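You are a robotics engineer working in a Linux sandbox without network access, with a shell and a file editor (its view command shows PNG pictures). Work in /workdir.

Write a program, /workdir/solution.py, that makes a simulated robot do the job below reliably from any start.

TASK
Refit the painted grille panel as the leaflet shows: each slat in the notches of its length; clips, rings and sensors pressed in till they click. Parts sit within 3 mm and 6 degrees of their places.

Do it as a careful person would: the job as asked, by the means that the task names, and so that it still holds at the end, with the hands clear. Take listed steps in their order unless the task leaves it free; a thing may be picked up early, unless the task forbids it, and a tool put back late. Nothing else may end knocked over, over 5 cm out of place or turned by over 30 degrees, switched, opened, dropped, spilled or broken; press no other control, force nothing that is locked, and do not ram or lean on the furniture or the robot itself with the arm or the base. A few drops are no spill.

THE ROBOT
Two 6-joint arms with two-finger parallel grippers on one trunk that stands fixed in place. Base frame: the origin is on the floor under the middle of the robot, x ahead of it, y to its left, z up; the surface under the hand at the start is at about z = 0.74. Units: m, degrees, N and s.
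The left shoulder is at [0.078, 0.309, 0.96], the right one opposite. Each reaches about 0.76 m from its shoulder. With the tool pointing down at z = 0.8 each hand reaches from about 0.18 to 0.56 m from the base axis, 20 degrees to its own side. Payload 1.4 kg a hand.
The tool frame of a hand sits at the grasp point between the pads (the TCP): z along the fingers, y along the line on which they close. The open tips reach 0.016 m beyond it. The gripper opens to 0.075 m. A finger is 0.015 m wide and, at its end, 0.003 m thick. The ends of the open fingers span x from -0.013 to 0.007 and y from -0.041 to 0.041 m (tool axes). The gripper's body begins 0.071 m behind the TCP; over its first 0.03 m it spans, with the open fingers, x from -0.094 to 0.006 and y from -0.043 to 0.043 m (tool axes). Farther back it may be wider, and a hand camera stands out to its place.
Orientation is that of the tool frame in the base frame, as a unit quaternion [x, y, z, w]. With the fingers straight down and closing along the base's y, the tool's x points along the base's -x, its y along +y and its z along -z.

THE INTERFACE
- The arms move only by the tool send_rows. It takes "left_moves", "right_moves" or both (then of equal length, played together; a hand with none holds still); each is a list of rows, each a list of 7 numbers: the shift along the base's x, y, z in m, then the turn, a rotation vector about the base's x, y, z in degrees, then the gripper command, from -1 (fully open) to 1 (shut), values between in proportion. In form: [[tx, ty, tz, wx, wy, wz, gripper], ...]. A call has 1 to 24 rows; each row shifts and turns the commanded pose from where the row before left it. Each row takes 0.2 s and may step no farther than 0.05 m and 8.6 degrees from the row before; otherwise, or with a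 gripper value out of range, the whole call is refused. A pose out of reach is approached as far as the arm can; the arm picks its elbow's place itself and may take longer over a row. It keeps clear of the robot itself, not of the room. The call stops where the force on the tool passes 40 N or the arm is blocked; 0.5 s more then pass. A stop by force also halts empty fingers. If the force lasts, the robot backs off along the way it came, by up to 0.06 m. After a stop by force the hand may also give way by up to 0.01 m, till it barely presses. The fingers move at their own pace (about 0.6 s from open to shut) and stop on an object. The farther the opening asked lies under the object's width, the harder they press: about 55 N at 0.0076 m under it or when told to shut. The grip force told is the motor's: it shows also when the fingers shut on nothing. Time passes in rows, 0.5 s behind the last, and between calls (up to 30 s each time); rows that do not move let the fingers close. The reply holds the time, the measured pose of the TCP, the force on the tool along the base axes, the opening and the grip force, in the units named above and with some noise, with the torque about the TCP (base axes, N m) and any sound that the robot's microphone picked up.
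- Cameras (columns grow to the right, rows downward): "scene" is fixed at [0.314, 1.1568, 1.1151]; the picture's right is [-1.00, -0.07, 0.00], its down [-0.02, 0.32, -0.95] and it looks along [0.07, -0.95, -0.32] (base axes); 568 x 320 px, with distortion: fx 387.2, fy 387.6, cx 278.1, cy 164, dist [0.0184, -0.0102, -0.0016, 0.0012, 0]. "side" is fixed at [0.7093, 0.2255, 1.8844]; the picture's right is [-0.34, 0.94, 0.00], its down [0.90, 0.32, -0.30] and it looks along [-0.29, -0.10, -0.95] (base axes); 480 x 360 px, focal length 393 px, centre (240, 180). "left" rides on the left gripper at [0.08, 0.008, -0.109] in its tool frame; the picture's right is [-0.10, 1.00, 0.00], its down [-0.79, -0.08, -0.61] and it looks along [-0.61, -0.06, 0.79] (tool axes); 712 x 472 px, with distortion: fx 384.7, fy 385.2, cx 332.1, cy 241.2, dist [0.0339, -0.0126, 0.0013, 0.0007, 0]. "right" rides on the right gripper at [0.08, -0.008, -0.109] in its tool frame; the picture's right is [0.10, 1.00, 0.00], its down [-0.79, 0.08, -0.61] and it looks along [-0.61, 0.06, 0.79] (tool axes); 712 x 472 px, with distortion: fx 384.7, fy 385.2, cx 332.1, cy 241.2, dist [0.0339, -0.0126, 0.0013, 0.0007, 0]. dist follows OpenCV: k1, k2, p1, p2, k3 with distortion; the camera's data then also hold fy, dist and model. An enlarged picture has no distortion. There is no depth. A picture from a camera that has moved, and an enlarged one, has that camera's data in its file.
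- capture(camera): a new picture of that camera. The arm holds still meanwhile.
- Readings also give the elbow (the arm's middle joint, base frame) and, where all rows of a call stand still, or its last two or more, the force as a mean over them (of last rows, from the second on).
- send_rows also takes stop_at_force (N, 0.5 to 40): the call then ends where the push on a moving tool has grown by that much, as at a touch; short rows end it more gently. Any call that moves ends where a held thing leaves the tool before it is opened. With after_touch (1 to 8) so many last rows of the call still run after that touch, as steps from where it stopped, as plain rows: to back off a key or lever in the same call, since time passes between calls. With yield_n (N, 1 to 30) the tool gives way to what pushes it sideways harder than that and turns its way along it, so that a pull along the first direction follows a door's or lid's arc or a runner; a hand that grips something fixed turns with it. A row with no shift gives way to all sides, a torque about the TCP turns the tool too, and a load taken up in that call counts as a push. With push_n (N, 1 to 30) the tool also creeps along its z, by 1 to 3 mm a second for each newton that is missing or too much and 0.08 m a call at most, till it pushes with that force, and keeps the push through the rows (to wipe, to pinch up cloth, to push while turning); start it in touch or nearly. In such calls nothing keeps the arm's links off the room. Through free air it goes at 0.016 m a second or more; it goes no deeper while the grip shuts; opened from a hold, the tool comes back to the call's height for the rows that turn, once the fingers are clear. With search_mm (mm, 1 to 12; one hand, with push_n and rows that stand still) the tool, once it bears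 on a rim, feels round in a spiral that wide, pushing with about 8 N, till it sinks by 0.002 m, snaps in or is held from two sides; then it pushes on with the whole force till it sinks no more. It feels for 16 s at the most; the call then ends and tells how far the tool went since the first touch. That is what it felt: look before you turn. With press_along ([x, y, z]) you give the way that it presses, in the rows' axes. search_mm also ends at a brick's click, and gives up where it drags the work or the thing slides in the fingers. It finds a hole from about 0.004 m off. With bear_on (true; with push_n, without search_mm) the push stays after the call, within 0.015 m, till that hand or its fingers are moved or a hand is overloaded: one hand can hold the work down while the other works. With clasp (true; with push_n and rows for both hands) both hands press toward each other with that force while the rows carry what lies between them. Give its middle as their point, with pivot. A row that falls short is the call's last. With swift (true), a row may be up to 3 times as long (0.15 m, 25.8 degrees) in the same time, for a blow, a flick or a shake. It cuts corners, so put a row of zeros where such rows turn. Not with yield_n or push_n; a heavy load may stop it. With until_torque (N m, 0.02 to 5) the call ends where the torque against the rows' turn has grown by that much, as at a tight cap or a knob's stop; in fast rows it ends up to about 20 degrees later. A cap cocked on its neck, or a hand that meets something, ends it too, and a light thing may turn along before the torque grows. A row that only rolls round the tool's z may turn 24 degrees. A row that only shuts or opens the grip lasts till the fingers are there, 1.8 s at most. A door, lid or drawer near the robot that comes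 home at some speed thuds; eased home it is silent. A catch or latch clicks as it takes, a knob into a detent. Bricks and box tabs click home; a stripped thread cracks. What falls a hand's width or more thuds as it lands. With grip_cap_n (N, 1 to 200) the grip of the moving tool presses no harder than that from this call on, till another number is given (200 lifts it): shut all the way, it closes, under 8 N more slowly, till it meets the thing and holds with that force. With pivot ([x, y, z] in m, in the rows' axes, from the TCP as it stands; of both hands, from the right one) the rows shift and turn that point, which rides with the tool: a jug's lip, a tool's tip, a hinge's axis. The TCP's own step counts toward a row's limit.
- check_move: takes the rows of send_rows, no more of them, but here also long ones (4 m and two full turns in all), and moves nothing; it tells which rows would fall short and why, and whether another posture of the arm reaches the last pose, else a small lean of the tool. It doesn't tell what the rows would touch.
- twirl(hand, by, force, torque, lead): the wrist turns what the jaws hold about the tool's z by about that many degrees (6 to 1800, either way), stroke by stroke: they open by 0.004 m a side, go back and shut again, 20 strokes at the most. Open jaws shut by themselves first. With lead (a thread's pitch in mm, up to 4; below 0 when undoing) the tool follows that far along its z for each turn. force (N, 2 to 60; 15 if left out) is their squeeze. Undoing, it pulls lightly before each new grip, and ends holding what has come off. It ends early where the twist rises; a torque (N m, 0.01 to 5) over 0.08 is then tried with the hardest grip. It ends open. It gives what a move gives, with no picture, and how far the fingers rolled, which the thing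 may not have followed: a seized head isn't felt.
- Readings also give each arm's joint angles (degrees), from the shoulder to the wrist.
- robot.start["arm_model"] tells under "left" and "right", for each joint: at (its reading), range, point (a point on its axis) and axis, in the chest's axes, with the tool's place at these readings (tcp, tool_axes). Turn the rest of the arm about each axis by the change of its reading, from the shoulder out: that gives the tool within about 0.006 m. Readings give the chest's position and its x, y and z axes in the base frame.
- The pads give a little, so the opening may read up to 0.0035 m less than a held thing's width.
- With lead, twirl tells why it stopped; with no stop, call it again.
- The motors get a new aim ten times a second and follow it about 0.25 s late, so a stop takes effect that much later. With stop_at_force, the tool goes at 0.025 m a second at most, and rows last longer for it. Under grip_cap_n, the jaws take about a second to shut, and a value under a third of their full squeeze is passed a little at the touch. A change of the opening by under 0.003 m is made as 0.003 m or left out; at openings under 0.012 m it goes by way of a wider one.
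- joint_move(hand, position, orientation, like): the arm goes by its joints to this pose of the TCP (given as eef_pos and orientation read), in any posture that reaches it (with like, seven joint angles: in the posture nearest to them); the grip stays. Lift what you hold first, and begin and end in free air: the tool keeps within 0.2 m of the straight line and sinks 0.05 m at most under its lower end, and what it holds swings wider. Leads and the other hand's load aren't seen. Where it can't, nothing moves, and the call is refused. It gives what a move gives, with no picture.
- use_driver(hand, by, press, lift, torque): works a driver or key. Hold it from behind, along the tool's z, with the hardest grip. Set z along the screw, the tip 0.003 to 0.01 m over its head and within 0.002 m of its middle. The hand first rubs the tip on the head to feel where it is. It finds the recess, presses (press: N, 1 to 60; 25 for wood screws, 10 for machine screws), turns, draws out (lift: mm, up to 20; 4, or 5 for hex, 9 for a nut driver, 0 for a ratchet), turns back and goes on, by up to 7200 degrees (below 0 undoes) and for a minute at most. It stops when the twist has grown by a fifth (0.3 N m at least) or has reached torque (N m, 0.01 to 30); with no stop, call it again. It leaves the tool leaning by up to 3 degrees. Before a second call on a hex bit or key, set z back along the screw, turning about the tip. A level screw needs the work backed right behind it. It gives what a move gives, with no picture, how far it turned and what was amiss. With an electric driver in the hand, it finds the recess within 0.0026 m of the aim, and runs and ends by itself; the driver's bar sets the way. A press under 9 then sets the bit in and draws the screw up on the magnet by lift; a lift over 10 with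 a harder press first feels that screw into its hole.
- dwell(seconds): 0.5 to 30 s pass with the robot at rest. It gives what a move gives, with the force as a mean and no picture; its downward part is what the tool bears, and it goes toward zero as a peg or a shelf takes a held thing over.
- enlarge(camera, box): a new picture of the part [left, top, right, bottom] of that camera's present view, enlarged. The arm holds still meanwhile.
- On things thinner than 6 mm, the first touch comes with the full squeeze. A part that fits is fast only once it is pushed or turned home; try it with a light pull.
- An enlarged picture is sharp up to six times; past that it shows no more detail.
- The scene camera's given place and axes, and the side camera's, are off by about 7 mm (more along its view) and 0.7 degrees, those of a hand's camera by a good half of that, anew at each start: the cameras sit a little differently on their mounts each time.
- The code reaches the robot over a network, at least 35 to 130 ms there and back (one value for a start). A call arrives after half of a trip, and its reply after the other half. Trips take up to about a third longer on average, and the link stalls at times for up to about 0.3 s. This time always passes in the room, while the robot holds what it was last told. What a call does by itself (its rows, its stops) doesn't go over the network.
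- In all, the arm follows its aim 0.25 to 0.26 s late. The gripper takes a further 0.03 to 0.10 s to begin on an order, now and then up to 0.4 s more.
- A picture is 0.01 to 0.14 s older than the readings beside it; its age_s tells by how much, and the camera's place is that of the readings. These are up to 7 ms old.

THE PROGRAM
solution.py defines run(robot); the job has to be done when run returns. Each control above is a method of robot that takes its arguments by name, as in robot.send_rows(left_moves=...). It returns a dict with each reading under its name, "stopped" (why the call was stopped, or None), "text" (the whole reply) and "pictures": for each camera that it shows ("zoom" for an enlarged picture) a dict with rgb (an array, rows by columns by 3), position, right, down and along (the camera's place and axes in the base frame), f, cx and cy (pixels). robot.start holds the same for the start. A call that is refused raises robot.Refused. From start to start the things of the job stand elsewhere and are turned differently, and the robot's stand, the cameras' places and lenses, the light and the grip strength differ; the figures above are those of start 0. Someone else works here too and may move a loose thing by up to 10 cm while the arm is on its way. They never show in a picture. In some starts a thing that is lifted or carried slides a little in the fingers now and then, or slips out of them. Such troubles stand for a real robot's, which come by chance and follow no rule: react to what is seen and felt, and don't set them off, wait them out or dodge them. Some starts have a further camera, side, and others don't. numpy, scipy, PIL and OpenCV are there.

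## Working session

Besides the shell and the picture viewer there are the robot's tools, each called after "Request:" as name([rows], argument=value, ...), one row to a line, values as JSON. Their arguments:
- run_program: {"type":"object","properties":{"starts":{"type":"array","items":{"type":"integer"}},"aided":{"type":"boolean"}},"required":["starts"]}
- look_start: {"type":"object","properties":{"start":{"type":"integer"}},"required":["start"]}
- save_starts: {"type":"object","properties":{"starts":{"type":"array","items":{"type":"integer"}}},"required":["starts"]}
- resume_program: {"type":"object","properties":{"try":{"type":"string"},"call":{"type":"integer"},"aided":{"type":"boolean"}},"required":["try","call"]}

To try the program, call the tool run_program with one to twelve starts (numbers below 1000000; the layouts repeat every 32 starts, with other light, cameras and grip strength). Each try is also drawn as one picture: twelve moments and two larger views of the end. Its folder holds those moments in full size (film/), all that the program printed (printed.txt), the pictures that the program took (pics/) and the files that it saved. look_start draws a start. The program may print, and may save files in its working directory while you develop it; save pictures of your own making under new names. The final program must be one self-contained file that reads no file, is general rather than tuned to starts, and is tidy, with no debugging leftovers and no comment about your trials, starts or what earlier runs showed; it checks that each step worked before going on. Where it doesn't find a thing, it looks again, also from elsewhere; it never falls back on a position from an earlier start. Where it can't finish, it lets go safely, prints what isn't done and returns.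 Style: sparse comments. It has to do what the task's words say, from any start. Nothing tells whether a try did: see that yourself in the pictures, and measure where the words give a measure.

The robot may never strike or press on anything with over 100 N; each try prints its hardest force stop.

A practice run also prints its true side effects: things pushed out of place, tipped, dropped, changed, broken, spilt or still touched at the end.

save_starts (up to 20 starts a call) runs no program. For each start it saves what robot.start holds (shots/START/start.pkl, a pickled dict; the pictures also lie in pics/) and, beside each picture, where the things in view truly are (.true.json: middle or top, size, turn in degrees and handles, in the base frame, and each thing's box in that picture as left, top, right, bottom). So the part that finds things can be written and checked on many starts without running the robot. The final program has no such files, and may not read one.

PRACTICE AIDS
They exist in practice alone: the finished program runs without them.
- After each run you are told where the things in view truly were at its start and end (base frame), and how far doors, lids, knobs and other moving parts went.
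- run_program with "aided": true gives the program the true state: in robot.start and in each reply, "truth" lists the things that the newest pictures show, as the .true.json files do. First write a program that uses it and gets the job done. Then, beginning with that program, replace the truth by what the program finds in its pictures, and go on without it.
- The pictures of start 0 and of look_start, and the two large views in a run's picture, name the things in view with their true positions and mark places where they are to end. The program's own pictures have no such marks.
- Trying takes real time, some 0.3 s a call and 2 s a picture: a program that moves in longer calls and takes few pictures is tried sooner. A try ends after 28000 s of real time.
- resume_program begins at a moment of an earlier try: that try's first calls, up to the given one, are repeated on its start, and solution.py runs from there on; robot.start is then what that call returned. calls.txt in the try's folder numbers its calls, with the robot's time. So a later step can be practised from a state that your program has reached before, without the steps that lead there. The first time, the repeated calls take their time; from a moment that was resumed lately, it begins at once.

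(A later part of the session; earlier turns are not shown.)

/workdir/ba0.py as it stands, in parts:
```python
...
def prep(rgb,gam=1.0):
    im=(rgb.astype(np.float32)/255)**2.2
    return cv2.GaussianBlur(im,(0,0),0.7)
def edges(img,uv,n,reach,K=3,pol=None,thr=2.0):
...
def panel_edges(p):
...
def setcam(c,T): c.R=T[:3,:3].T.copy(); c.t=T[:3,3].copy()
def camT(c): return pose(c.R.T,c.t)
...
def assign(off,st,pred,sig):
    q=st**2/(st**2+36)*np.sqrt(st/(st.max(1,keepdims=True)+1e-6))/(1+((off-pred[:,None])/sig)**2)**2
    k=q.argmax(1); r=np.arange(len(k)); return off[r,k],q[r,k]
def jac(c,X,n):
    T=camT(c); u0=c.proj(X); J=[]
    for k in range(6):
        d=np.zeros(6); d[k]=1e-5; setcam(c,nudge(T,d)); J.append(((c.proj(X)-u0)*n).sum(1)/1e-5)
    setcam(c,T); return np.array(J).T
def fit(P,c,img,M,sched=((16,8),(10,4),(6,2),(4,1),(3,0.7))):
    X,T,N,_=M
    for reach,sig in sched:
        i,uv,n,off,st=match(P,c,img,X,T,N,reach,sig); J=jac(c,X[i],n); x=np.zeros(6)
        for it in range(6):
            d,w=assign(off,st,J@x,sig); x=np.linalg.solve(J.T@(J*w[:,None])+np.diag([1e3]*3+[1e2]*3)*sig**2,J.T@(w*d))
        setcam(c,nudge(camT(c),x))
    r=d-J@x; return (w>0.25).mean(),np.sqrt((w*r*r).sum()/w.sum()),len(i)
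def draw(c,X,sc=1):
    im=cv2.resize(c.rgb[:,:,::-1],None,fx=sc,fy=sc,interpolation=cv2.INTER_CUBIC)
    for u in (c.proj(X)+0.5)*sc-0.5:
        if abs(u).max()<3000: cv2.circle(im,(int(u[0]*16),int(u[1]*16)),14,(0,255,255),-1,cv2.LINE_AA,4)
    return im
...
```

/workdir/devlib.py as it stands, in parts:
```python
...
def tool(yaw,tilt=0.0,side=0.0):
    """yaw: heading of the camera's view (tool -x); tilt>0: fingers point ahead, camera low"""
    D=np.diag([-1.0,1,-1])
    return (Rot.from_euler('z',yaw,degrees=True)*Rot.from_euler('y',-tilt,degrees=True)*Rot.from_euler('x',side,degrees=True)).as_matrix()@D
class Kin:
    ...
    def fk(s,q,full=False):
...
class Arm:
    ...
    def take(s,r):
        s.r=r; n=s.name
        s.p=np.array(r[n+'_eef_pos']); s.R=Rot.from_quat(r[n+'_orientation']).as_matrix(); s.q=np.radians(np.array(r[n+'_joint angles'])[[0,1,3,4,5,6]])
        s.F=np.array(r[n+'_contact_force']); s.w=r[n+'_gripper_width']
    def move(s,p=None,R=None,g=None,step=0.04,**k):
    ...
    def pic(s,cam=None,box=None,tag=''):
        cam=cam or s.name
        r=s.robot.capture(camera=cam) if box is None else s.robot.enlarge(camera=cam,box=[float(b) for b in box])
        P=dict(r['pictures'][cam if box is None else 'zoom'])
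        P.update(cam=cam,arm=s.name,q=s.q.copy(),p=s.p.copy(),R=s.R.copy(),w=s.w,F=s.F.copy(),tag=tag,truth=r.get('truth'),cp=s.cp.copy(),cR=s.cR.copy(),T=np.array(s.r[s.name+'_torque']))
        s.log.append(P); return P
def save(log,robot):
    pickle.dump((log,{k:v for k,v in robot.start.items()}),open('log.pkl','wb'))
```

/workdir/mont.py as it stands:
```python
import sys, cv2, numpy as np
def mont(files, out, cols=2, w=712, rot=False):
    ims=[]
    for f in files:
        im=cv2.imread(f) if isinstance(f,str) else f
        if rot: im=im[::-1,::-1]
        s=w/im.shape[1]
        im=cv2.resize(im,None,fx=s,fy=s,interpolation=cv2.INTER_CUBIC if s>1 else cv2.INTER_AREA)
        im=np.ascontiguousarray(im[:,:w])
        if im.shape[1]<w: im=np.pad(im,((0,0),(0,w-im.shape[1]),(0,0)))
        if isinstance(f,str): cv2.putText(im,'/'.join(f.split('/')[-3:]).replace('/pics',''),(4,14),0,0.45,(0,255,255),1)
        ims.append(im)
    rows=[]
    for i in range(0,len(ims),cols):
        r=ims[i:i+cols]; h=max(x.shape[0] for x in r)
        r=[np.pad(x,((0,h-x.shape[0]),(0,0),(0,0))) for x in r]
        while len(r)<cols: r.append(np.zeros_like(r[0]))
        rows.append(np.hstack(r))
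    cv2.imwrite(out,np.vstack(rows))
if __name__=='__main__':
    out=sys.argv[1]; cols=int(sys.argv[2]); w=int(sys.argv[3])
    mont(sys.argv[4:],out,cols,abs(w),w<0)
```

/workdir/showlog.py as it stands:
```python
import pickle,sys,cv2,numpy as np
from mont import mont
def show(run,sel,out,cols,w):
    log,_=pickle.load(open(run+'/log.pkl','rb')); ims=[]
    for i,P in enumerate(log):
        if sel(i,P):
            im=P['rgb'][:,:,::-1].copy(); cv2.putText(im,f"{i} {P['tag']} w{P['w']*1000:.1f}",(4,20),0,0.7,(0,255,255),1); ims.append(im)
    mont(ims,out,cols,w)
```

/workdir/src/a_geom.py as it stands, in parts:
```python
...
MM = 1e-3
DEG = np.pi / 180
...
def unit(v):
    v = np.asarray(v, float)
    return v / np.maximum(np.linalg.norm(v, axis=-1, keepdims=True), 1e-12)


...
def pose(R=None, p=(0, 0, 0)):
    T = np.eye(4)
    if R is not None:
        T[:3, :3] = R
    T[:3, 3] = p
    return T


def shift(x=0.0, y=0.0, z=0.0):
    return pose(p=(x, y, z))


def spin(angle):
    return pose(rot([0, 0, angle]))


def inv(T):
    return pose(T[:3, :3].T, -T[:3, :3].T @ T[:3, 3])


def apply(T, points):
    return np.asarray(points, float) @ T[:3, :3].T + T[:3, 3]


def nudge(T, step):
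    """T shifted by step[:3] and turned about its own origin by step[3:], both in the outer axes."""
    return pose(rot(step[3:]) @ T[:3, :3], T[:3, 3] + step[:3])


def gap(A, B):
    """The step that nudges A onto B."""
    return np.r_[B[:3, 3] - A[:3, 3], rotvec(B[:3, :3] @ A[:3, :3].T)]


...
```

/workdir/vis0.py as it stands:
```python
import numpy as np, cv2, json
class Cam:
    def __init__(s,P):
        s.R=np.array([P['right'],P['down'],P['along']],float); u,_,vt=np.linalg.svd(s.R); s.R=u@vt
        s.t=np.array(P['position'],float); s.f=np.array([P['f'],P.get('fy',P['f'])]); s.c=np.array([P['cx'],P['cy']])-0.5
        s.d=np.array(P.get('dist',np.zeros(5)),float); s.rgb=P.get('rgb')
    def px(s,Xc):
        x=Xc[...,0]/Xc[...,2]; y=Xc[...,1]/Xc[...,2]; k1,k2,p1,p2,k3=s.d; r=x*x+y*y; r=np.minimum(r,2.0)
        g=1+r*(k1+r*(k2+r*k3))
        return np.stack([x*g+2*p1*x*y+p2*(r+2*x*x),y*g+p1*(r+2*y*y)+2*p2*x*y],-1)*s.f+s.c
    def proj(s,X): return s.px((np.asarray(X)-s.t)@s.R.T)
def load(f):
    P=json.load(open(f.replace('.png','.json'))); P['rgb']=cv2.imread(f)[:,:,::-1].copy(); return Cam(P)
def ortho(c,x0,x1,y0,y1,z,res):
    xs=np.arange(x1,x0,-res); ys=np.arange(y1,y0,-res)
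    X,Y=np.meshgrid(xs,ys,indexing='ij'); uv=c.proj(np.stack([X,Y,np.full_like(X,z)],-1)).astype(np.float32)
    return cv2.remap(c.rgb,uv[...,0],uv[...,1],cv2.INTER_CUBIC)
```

View /workdir/tmp/a.png

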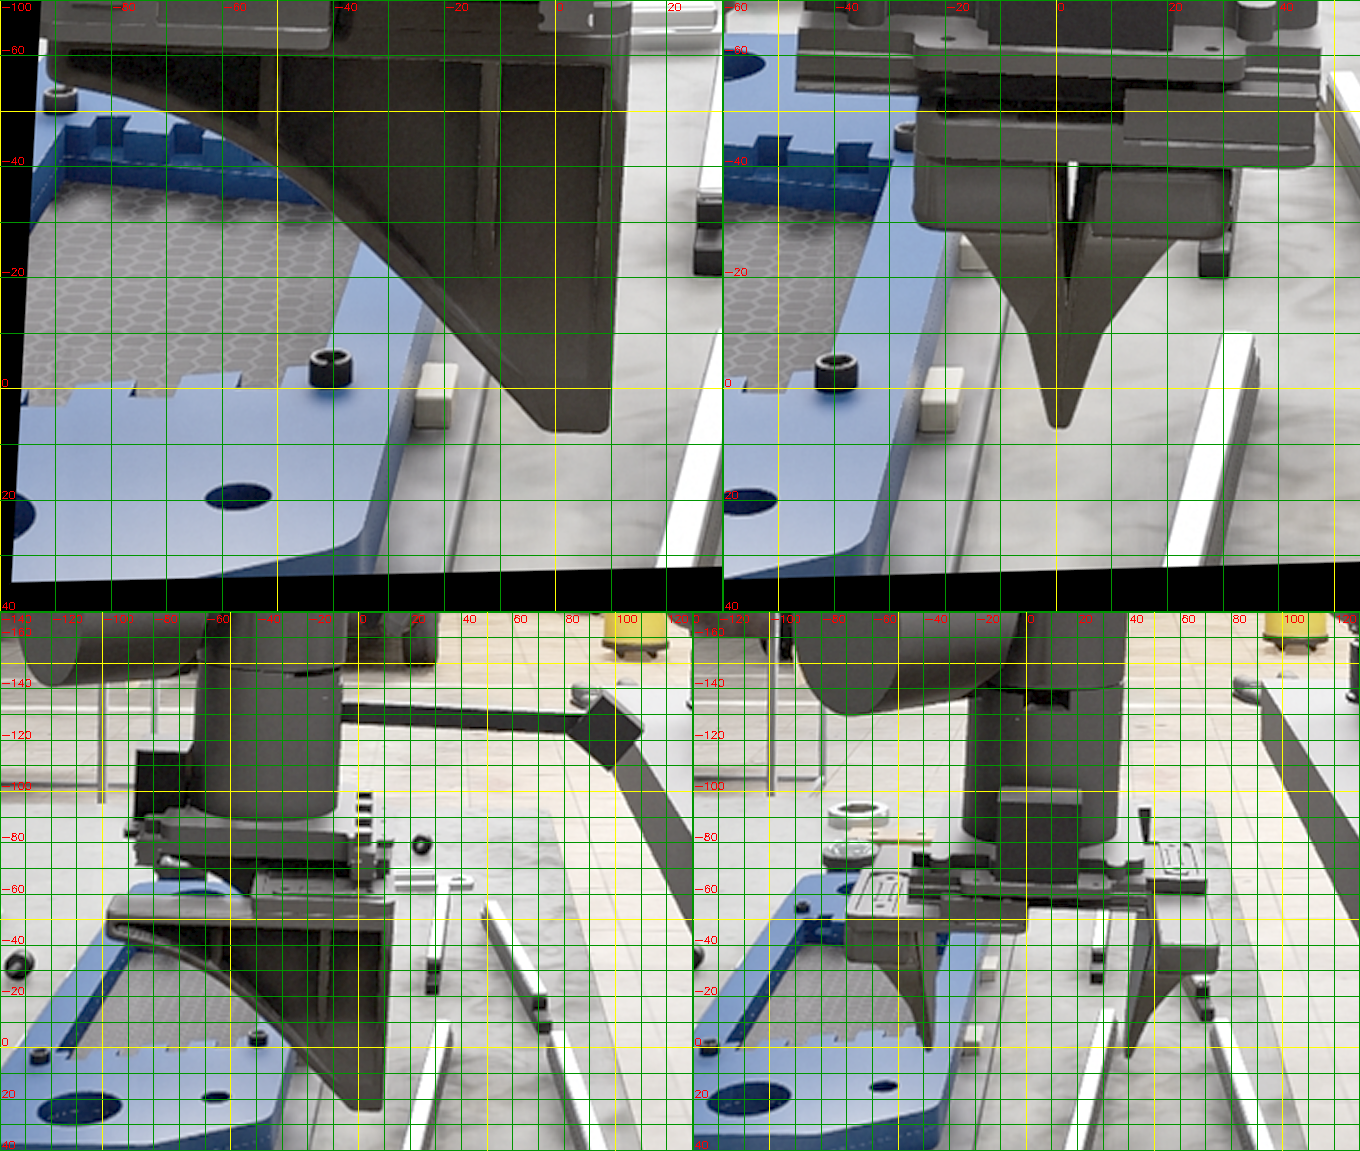

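```bash
cd /workdir; cat > fing.py <<'E'
from ba0 import *
import glob
from scipy.optimize import least_squares
FP=dict(xf=6.5,zt=8,t0=1.9,t1=6.5,t2=26,xf2=6.5,xb=-4.5,s5=35,y5=0.0,y0=0.0,z1=17)
def fedges(p,w):
    E=[]
    for s in(1,-1):
        def line(a,b,n,out,m=(0.1,0.9)):
            a=np.array(a,float);b=np.array(b,float)
            for v in(a,b): v[1]=(v[1]+w*500)*s
            for t in np.linspace(*m,n): E.append(np.r_[a+(b-a)*t,unit(b-a),np.array(out)*[1,s,1]])
        xf,zt=p['xf'],p['zt']
        line((xf,p['t0'],zt),(xf,p['t1'],zt-p['z1']),8,(0,1,0),(0.15,0.9))
        line((xf,p['t1'],zt-p['z1']),(p['xf2'],p['t2'],zt-50),10,(0,1,0),(0.1,0.7))
        line((xf,0,zt),(xf,p['t0'],zt),3,(0,0,1),(0.35,0.65))
        if w>0.02:
            line((xf,p['y0'],zt),(p['xb'],p['y0'],zt),4,(0,-1,0),(0.25,0.8))
            line((p['xb'],p['y0'],zt),(p['xb']-p['s5'],p['y5'],zt-35),12,(0,-1,0),(0.1,0.9))
    E=np.array(E); return E[:,:3]*MM,E[:,3:6],E[:,6:9]
pics=[]
for f in sorted(glob.glob('shots/*/start.pkl')):
    d=pickle.load(open(f,'rb'))
    for n in('left','right'):
        P=dict(d['pictures'][n]); P.update(R=Rotation.from_quat(d[n+'_orientation']).as_matrix(),p=np.array(d[n+'_eef_pos']),w=d[n+'_gripper_width'],key=(f.split('/')[1],n)); pics.append(P)
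X0={n:[inv(pose(P['R'],P['p']))@camT(Cam(P)) for P in pics if P['key'][1]==n] for n in('left','right')}
for n in X0: print(n,np.array([gap(X0[n][0],T) for T in X0[n]]).std(0).round(4),X0[n][0].round(4)[:3,3])
log,_=pickle.load(open('runs/007_start0/log.pkl','rb'))
for P in log[:20]: P['key']=('0',P['cam']); pics.append(P)
keys=sorted({P['key'] for P in pics}); off={k:np.zeros(6) for k in keys}
for P in pics: P['img']=prep(P['rgb']).astype(np.float16); P['X']=inv(pose(P['R'],P['p']))@camT(Cam(P)) if P['key'][0]!='0' else X0[P['key'][1]][0]
def getcam(P,o): c=Cam(P); setcam(c,nudge(P['X'],o)); return c
def normals(c,X,T,O):
    uv=c.proj(X); t=unit(c.proj(X+T*1e-4)-uv); n=np.c_[t[:,1],-t[:,0]]; n*=np.sign(((c.proj(X+O*1e-4)-uv)*n).sum(1))[:,None]; return uv,n
for P in pics[:48]:
    X,T,O=fedges(FP,P['w']); g=cv2.GaussianBlur(P['rgb'].max(2).astype(np.float32),(0,0),1.5); g=np.log(g+10); best=(-1e9,)
    for dx in np.arange(-14,14.1,1.):
      for dy in np.arange(-9,9.1,1.):
        for dd in(-6,0,6):
            o=np.r_[(np.array([.8,0,.6])*dx+[0,dy,0]+np.array([-.6,0,.8])*dd)*MM,0,0,0]
            if dx==-14 and dy==-9 and dd==-6: c=getcam(P,o*0); uv,n=normals(c,X,T,O)
            c.t=P['X'][:3,3]+o[:3]; uv=c.proj(X); a=np.round(uv+2.5*n).astype(int); b=np.round(uv-2.5*n).astype(int)
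            sc=np.minimum(g[a[:,1],a[:,0]]-g[b[:,1],b[:,0]],0.5).sum()
            if sc>best[0]: best=(sc,o)
    off[P['key']]=best[1]
free=[k for k in FP if k not in()]; par=dict(FP); nf=len(free)
for it,(reach,sig) in enumerate([(6,3),(6,2),(4,1.5),(4,1),(3,.7),(3,.5),(3,.5)]):
    N=nf+6*len(keys); A=np.zeros((N,N)); b=np.zeros(N); rs=[]
    for P in pics:
        o=off[P['key']]; c=getcam(P,o); X,T,O=fedges(par,P['w']); uv,n=normals(c,X,T,O); z=P['f']/385
        ok=(uv>5).all(1)&(uv<np.array(P['rgb'].shape[1::-1])-6).all(1)
        of,stg=edges(P['img'].astype(np.float32),uv,n,int(reach*z),pol=np.ones(len(uv))); d,w=assign(of,stg,np.zeros(len(uv)),sig*z); w=w*ok/z**2*25
        J=np.zeros((len(uv),N)); k=nf+6*keys.index(P['key']); J[:,k:k+6]=jac(c,X,n)
        for j,f in enumerate(free):
            p2=dict(par); p2[f]+=.01; J[:,j]=((c.proj(fedges(p2,P['w'])[0])-uv)*n).sum(1)/.01
        A+=J.T@(J*w[:,None]); b+=J.T@(w*d); rs.append(np.sqrt((w*d*d).sum()/w.sum())/z)
    pr=np.r_[[1/3.**2]*nf,np.tile([1/(3e-3)**2]*3+[1/(.25*DEG)**2]*3,len(keys))]; cur=np.r_[[par[f]-FP[f] for f in free],np.ravel([off[k] for k in keys])]
    x=np.linalg.solve(A+np.diag(pr),b-pr*cur)
    for j,f in enumerate(free): par[f]+=x[j]
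    for j,k in enumerate(keys): off[k]=off[k]+x[nf+6*j:nf+6*j+6]
print(np.round(np.mean(rs),2),np.round(np.max(rs),2),{k:round(float(v),2) for k,v in par.items()})
for n in('left','right'):
    O=np.array([off[k] for k in keys if k[1]==n]); print(n,'mean',(O[:,:3].mean(0)/MM).round(1),'sd',(O[:,:3].std(0)/MM).round(1),(O[:,3:].std(0)/DEG).round(2),[(off[(s,n)][:3]/MM).round(1) for s in('0','1','7')])
from mont import mont
mont([draw(getcam(P,off[P['key']]),fedges(par,P['w'])[0]) for P in [pics[48+i] for i in(1,7,9,15)]],'tmp/a.png',2,712)
E
time python3 fing.py
```

```text
left [0.0004 0.0003 0.0003 0.0012 0.0011 0.0009] [ 0.08   0.008 -0.108]
right [0.0009 0.0008 0.0001 0.0008 0.001  0.001 ] [ 0.0799 -0.0064 -0.1097]
0.2 0.35 {'xf': 6.16, 'zt': 14.71, 't0': 2.84, 't1': 7.11, 't2': 13.28, 'xf2': 13.39, 'xb': -7.54, 's5': 28.35, 'y5': 0.94, 'y0': -0.05, 'z1': 24.42}
left mean [ 0.2  0.5 -1.8] sd [3.7 2.8 4.6] [0.24 0.52 0.25] [array([ 9.1, -1.3, -5.3]), array([4.2, 2.9, 0.5]), array([ 2.6,  2.7, -8.8])]
right mean [-0.4  0.8  1.5] sd [4.2 2.4 2.9] [0.23 0.36 0.22] [array([0.7, 1.1, 0.9]), array([-2. ,  0.4,  6.7]), array([-4.1,  4.2,  0.9])]
real	0m15.406s
user	0m21.854s
sys	0m0.342s
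```

View /workdir/tmp/a.png

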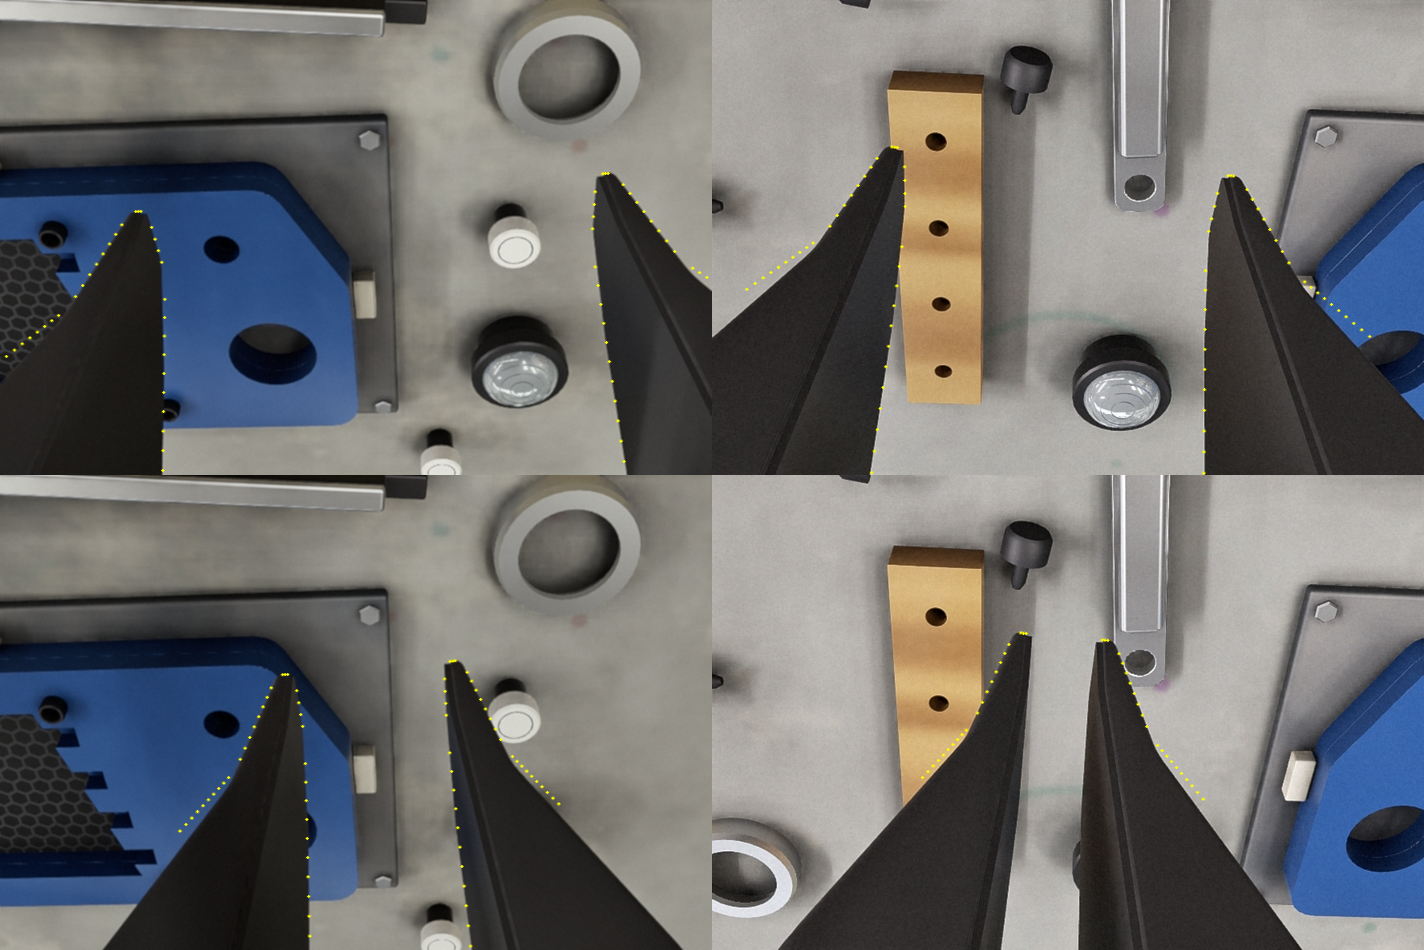

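```bash
cd /workdir; sed -i 's/^FP=.*/FP=dict(xf=6.3,zt=15.3,t0=2.8,t1=7.1,t2=21,xf2=6.3,xb=-7,s5=30,y5=0.5,y0=0.0,z1=24.4)/; s/if k not in()\]/if k not in("xf2","xf","zt","y0")]/; s/\[(6,3),(6,2)/[(8,4),(8,3),(6,3),(6,2)/' fing.py; python3 fing.py
cat > solution.py <<'E'
import sys; sys.path.insert(0,'/workdir')
from devlib import *
def run(robot):
    log=[]; A={n:Arm(robot,n,log) for n in ('left','right')}; L,Rr=A['left'],A['right']
    f=open('out.txt','w')
    def P(*a): print(*a,file=f,flush=True)
    L.pic(tag='open'); L.pic(box=[180,130,480,330],tag='openzoom')
    for g,yaw,tilt,xy in((1,0,0,(0.455,0.335)),(-0.5,0,0,(0.455,0.34)),(1,0,20,(0.47,0.335)),(1,90,-20,(0.455,0.335)),(1,-90,-30,(0.455,0.335))):
        L.move(np.r_[L.cp[:2],0.85]); L.move([*xy,0.85],tool(yaw,tilt),g=g); L.move([*xy,0.80]); L.pic(tag='pre')
        r=L.move([*xy,0.765],step=0.003,stop_at_force=4); P(r['text'][:60],r['stopped'],L.p,L.F,r['time']); L.pic(tag='touch')
        for k in range(4):
            r=L.move(L.cp-[0,0,0.001]); P('  deeper',L.p,L.F)
        L.pic(tag='touch2')
    # lowest reach of the camera and of the body over the bare table
    for yaw,tilt,xy in((50,55,(0.50,0.76)),(50,65,(0.50,0.76)),(135,-50,(0.42,0.62))):
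        L.move(np.r_[L.cp[:2],0.9]); L.move([*xy,0.9],tool(yaw,tilt),g=0); L.move([*xy,0.83])
        r=L.move([*xy,0.73],step=0.005,stop_at_force=5); P(yaw,tilt,r['stopped'],L.p,L.F,np.round(np.degrees(L.q),1)); L.pic(tag='tilt'); L.pic('scene',tag='tiltscene')
    L.move(np.r_[L.cp[:2],0.9])
    save(log,robot)
E
```

```text
left [0.0004 0.0003 0.0003 0.0012 0.0011 0.0009] [ 0.08   0.008 -0.108]
right [0.0009 0.0008 0.0001 0.0008 0.001  0.001 ] [ 0.0799 -0.0064 -0.1097]
0.17 0.34 {'xf': 6.3, 'zt': 15.3, 't0': 2.86, 't1': 7.65, 't2': 17.15, 'xf2': 6.3, 'xb': -7.3, 's5': 28.29, 'y5': 0.92, 'y0': 0.0, 'z1': 27.18}
left mean [ 0.2  0.3 -2.3] sd [3.4 3.  3.8] [0.24 0.26 0.18] [array([ 9.9, -1.3, -4.4]), array([ 3.4,  4.6, -6.1]), array([ 4. ,  3.6, -7. ])]
right mean [-0.4  0.8  1.4] sd [3.9 2.5 3.4] [0.23 0.2  0.23] [array([1.1, 1. , 1.7]), array([-2.2, -0. ,  6.8]), array([-4.4,  3.9,  0.9])]
```

Request:
run_program(starts=[0])

```text
start 0: the program ran to its end; ended at 71 s after 76 calls; force stops 0; side effects: none; picture: runs/008_start0/film.png
truly, at the start (base frame, m): shortest slat middle [0.324, 0.035, 0.751], turned -92.0 degrees; short slat middle [0.247, 0.34, 0.751], turned -87.0 degrees; long slat middle [0.273, 0.088, 0.751], turned -82.0 degrees; longest slat middle [0.329, 0.337, 0.751], turned -95.0 degrees; side trim middle [0.305, 0.647, 0.748], turned -94.0 degrees; fog light middle [0.526, 0.501, 0.757], turned 80.0 degrees; side trim middle [0.367, -0.111, 0.748], turned -84.0 degrees; fog light middle [0.533, -0.104, 0.757], turned 120.0 degrees; fog light ring middle [0.369, 0.512, 0.747], turned 160.0 degrees; fog light ring middle [0.558, -0.294, 0.747], turned -130.0 degrees; parking sensor middle [0.444, 0.494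, 0.753], turned 25.0 degrees; parking sensor middle [0.601, 0.463, 0.753], turned 101.0 degrees; push clip middle [0.443, -0.295, 0.749], turned 96.0 degrees; push clip middle [0.607, 0.116, 0.749], turned 87.0 degrees; push clip middle [0.379, -0.156, 0.749], turned -11.0 degrees; push clip middle [0.341, -0.211, 0.749], turned 81.0 degrees
truly, at the end (base frame, m): shortest slat middle [0.324, 0.035, 0.751], turned -92.0 degrees; short slat middle [0.247, 0.34, 0.751], turned -87.0 degrees; long slat middle [0.273, 0.088, 0.751], turned -82.0 degrees; longest slat middle [0.329, 0.337, 0.751], turned -95.0 degrees; side trim middle [0.305, 0.647, 0.748], turned -94.0 degrees; fog light middle [0.526, 0.501, 0.757], turned 80.0 degrees; side trim middle [0.367, -0.111, 0.748], turned -84.0 degrees; fog light middle [0.533, -0.104, 0.757], turned 120.0 degrees; fog light ring middle [0.369, 0.512, 0.747], turned 160.0 degrees; fog light ring middle [0.558, -0.294, 0.747], turned -130.0 degrees; parking sensor middle [0.444, 0.494, 0.753], turned 25.0 degrees; parking sensor middle [0.601, 0.463, 0.753], turned 101.0 degrees; push clip middle [0.443, -0.295, 0.749], turned 96.0 degrees; push clip middle [0.607, 0.116, 0.749], turned 87.0 degrees; push clip middle [0.379, -0.156, 0.749], turned -11.0 degrees; push clip middle [0.341, -0.211, 0.749], turned 81.0 degrees
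stopped stopped in row 8 (left hand): the force on the tool changed by as much as was asked; the commanded pose now lies on the row's line, as far along as the tool got
stopped stopped in row 7 (left hand): the force on the tool changed by as much as was asked; the commanded pose now lies on the row's line, as far along as the tool got
stopped stopped in row 8 (left hand): the force on the tool changed by as much as was asked; the commanded pose now lies on the row's line, as far along as the tool got
stopped stopped in row 8 (left hand): the force on the tool changed by as much as was asked; the commanded pose now lies on the row's line, as far along as the tool got
stopped stopped in row 9 (left hand): the force on the tool changed by as much as was asked; the commanded pose now lies on the row's line, as far along as the tool got
stopped stopped in row 8 (left hand): the force on the tool changed by as much as was asked; the commanded pose now lies on the row's line, as far along as the tool got
stopped stopped in row 12 (left hand): the force on the tool changed by as much as was asked; the commanded pose now lies on the row's line, as far along as the tool got
stopped stopped in row 6 (left hand): the force on the tool changed by as much as was asked; the commanded pose now lies on the row's line, as far along as the tool got
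```

```bash
cd /workdir; R=$(ls -d runs/* | tail -1); cat $R/out.txt | tr '\n' '|' | sed 's/|time/\ntime/g; s/|\([0-9]\)/\n\1/g'; python3 - <<E
from showlog import *
show('$R',lambda i,P:P['tag'] in('tilt','tiltscene'),'tmp/a.png',2,568)
E
```

```text
time: 6.4|left_eef_pos: [0.4554, 0.3351, 0.7857]|left_orient stopped in row 8 (left hand): the force on the tool changed by as much as was asked; the commanded pose now lies on the row's line, as far along as the tool got [0.4554 0.3351 0.7857] [ 0.3 -0.6  1. ] 6.4|  deeper [0.4554 0.3348 0.7853] [-0.2  0.   4.1]|  deeper [0.4553 0.3349 0.7853] [-1.  -1.4  2.2]|  deeper [0.4554 0.3351 0.785 ] [-1.8  0.   5. ]|  deeper [0.4553 0.3351 0.7847] [-0.9  0.2  6.5]
time: 15.1|left_eef_pos: [0.4548, 0.3394, 0.7869]|left_orien stopped in row 7 (left hand): the force on the tool changed by as much as was asked; the commanded pose now lies on the row's line, as far along as the tool got [0.4548 0.3394 0.7869] [-0.1  0.4  1.1] 15.1|  deeper [0.4548 0.3393 0.7866] [-0.5  0.6  2.4]|  deeper [0.4548 0.3393 0.7866] [0.2 0.  2.7]|  deeper [0.4547 0.3392 0.7864] [-0.4 -0.1  5.1]|  deeper [0.4547 0.3393 0.7862] [ 0.1 -1.7  6.3]
time: 23.8|left_eef_pos: [0.4697, 0.3356, 0.7848]|left_orien stopped in row 8 (left hand): the force on the tool changed by as much as was asked; the commanded pose now lies on the row's line, as far along as the tool got [0.4697 0.3356 0.7848] [0.8 0.  2.4] 23.8|  deeper [0.4696 0.3356 0.7846] [0.  0.1 4. ]|  deeper [0.4696 0.3357 0.7844] [-0.7  0.1  5.5]|  deeper [0.4696 0.335  0.7841] [-1.2  0.1  6.5]|  deeper [0.4695 0.3354 0.7838] [-1.2 -0.3  8.8]
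time: 34.5|left_eef_pos: [0.4553, 0.3343, 0.7833]|left_orien stopped in row 8 (left hand): the force on the tool changed by as much as was asked; the commanded pose now lies on the row's line, as far along as the tool got [0.4553 0.3343 0.7833] [-1.1 -0.4 -0.3] 34.5|  deeper [0.4554 0.3345 0.783 ] [0.8 0.  0.6]|  deeper [0.4555 0.3346 0.7828] [-0.2 -0.9  2.1]|  deeper [0.4555 0.3349 0.7825] [-1.5  0.   3.2]|  deeper [0.4556 0.3346 0.7822] [-2.1 -0.6  4.4]
time: 44.2|left_eef_pos: [0.4555, 0.3358, 0.7809]|left_orien stopped in row 9 (left hand): the force on the tool changed by as much as was asked; the commanded pose now lies on the row's line, as far along as the tool got [0.4555 0.3358 0.7809] [ 0.1 -0.2  0.6] 44.2|  deeper [0.4555 0.3358 0.7809] [-0.1  0.6 -0.1]|  deeper [0.4554 0.3358 0.7804] [-2.5  0.3  2.9]|  deeper [0.4556 0.3354 0.78  ] [-5.2 -0.1  6.4]|  deeper [0.4556 0.3355 0.7798] [-6.1  1.9  8.5]
50 55 stopped in row 8 (left hand): the force on the tool changed by as much as was asked; the commanded pose now lies on the row's line, as far along as the tool got [0.4991 0.7624 0.7986] [ 1.1  0.7 -1.2] [-45.8  58.9  74.5  -8.7  93.5   2.7]
50 65 stopped in row 12 (left hand): the force on the tool changed by as much as was asked; the commanded pose now lies on the row's line, as far along as the tool got [0.5008 0.7587 0.7793] [-1.9 -1.2  2.4] [-45.2  60.5  84.8 -29.8  94.1   1.9]
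135 -50 stopped in row 6 (left hand): the force on the tool changed by as much as was asked; the commanded pose now lies on the row's line, as far along as the tool got [0.4294 0.6378 0.8084] [ 0.3  0.4 -0.1] [-57.6  71.9  43.8  68.9  53.4  63.3]|
```

View /workdir/tmp/a.png

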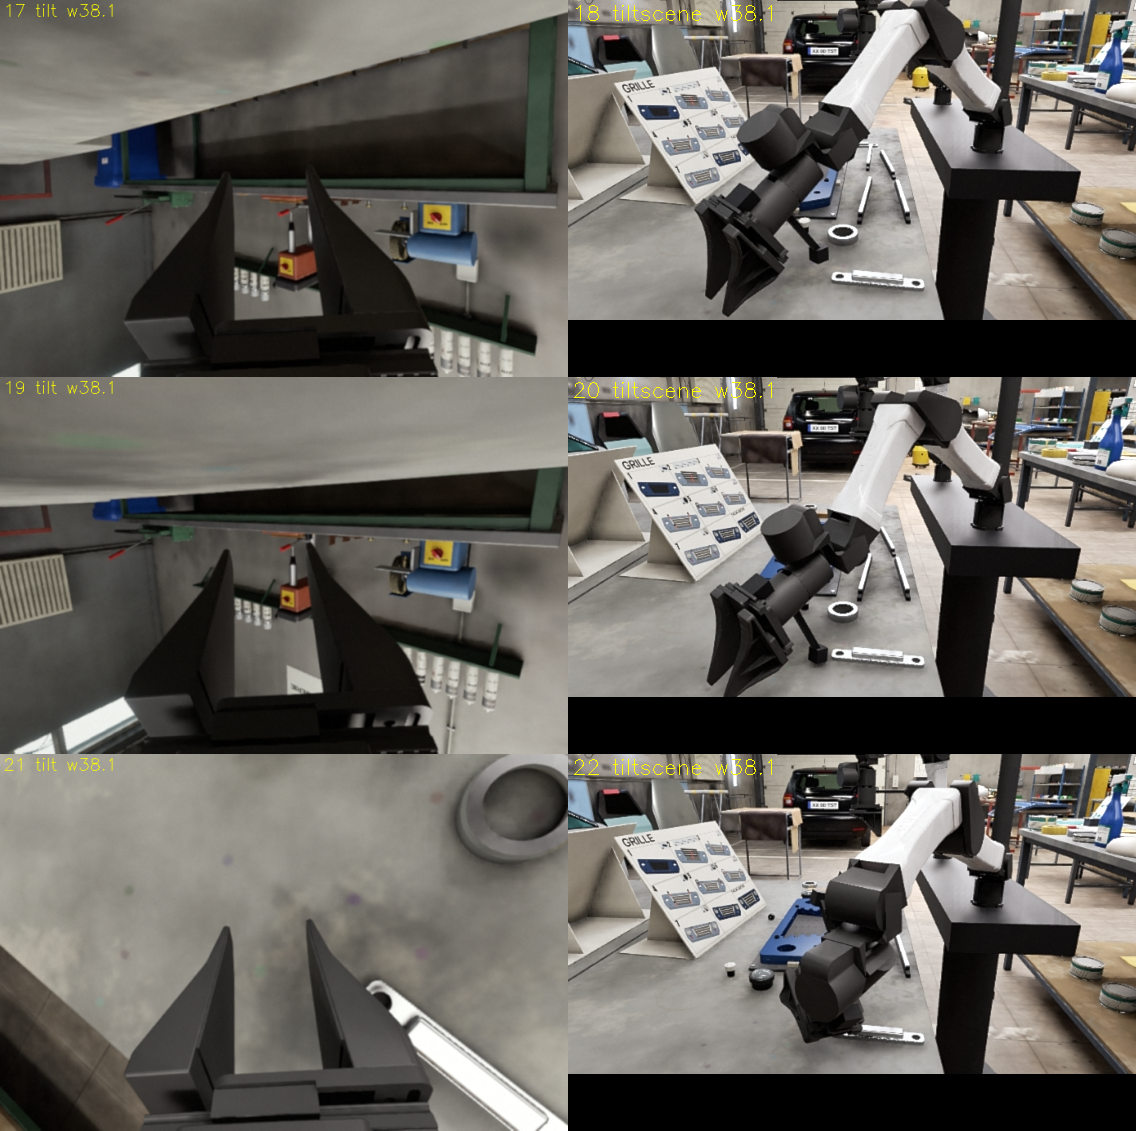

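```bash
cd /workdir
python3 - <<'E'
from ba0 import *
import glob
D,p=pickle.load(open('tmp/ba2.pkl','rb')); M=panel_edges(p)
log,st=pickle.load(open('runs/008_start0/log.pkl','rb'))
Tp=shift(.484,.2,.768)
from devlib import Kin
K=Kin(st['arm_model']['left'],np.array(st['chest position']))
X0=inv(pose(log[0]['R'],log[0]['p']))@camT(Cam(log[0])); X=nudge(X0,np.r_[np.array([9.9,-1.3,-4.4])*MM,0,0,0]); print(X0[:3,3])
dq=np.radians([-0.91,-0.03,-0.77,-0.28,-2.16,1.27])
for P in log:
    if P['tag'] not in('pre','touch','touch2'): continue
    T0=pose(*K.fk(P['q'])[::-1]); T1=pose(*K.fk(P['q']+dq)[::-1]); Tc=inv(shift(.4849,.1985,.7735)@spin(-.27*DEG))@T1@inv(T0)@pose(P['R'],P['p'])@X
    c=Cam(P); setcam(c,Tc); r=fit(P,c,prep(c.rgb),M); Tt=camT(c)@inv(X)
    tips=np.array([[x,s*(P['w']*500+1.4),15.3] for x in(6.3,-7.3) for s in(1,-1)])*MM
    print(P['tag'],np.round(r,2),'corr',(gap(Tc,camT(c))/np.r_[[MM]*3,[DEG]*3]).round(1),'tip z',(apply(Tt,tips)[:,2]/MM).round(1),'xy',(Tt[:2,3]/MM).round(1),P['F'][2])
E
```

```text
[ 0.08005413  0.00808431 -0.10800042]
pre [  0.86   0.17 146.  ] corr [ 0.4 -0.3  1.2 -0.2 -0.1 -0.1] tip z [15.8 15.9 16.1 16.2] xy [-23.8 135.1] 1.6
touch [  0.85   0.16 133.  ] corr [ 0.5 -0.3  1.2 -0.2 -0.1 -0.1] tip z [0.7 0.8 1.  1.1] xy [-23.4 135.1] 1.0
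touch2 [  0.85   0.16 132.  ] corr [ 0.3 -0.4  2.  -0.2 -0.2 -0.1] tip z [0.6 0.7 0.9 1. ] xy [-23.5 135.1] 6.5
pre [  0.8    0.19 139.  ] corr [ 0.5 -0.6  1.4 -0.2 -0.2 -0.1] tip z [14.2 16.5 14.6 16.9] xy [-23.2 139.5] 1.4
touch [  0.86   0.16 108.  ] corr [ 0.5 -0.2  1.3 -0.2 -0.1 -0.2] tip z [0.7 3.1 1.1 3.5] xy [-24.2 139.6] 1.1
touch2 [  0.86   0.15 107.  ] corr [ 0.4 -0.1  1.7 -0.2 -0.2 -0.2] tip z [0.6 3.  1.  3.3] xy [-24.2 139.6] 6.3
pre [8.70e-01 1.50e-01 1.65e+02] corr [-0.8  0.5  2.  -0.3  0.   0.1] tip z [17.4 17.5 22.3 22.4] xy [-10.3 136.9] 1.7
touch [  0.86   0.18 156.  ] corr [-0.9  0.4  2.1 -0.3 -0.1 -0.1] tip z [0.9 1.  5.7 5.9] xy [-10.2 136.9] 2.4
touch2 [  0.85   0.19 156.  ] corr [-0.9  0.5  2.9 -0.3 -0.2 -0. ] tip z [0.8 0.9 5.7 5.8] xy [-10.2 136.9] 8.8
pre [  0.72   0.24 124.  ] corr [ 0.7 -0.1  1.8  0.1 -0.1 -0.1] tip z [23.1 23.2 18.1 18.2] xy [-21.  140.5] 1.2
touch [  0.69   0.25 123.  ] corr [ 0.8  1.4  1.5  0.  -0.   0.1] tip z [5.5 5.6 0.4 0.4] xy [-21.4 140.5] -0.3
touch2 [  0.74   0.24 124.  ] corr [ 0.3  1.2  2.5 -0.  -0.1  0.1] tip z [5.4 5.5 0.3 0.4] xy [-21.4 140.6] 4.4
pre [  0.78   0.23 165.  ] corr [-1.3  1.1  3.2 -0.4  0.1 -0. ] tip z [26.8 26.9 21.2 21.3] xy [-24.4 141.9] 1.3
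touch [  0.8    0.26 162.  ] corr [-2.4  2.2  3.1 -0.5  0.1  0.3] tip z [6.  6.1 0.3 0.4] xy [-25.7 141.8] 0.6
touch2 [  0.77   0.23 162.  ] corr [-2.5  2.3  4.1 -0.4  0.1  0.3] tip z [5.9 6.1 0.2 0.3] xy [-25.6 141.9] 8.5
```

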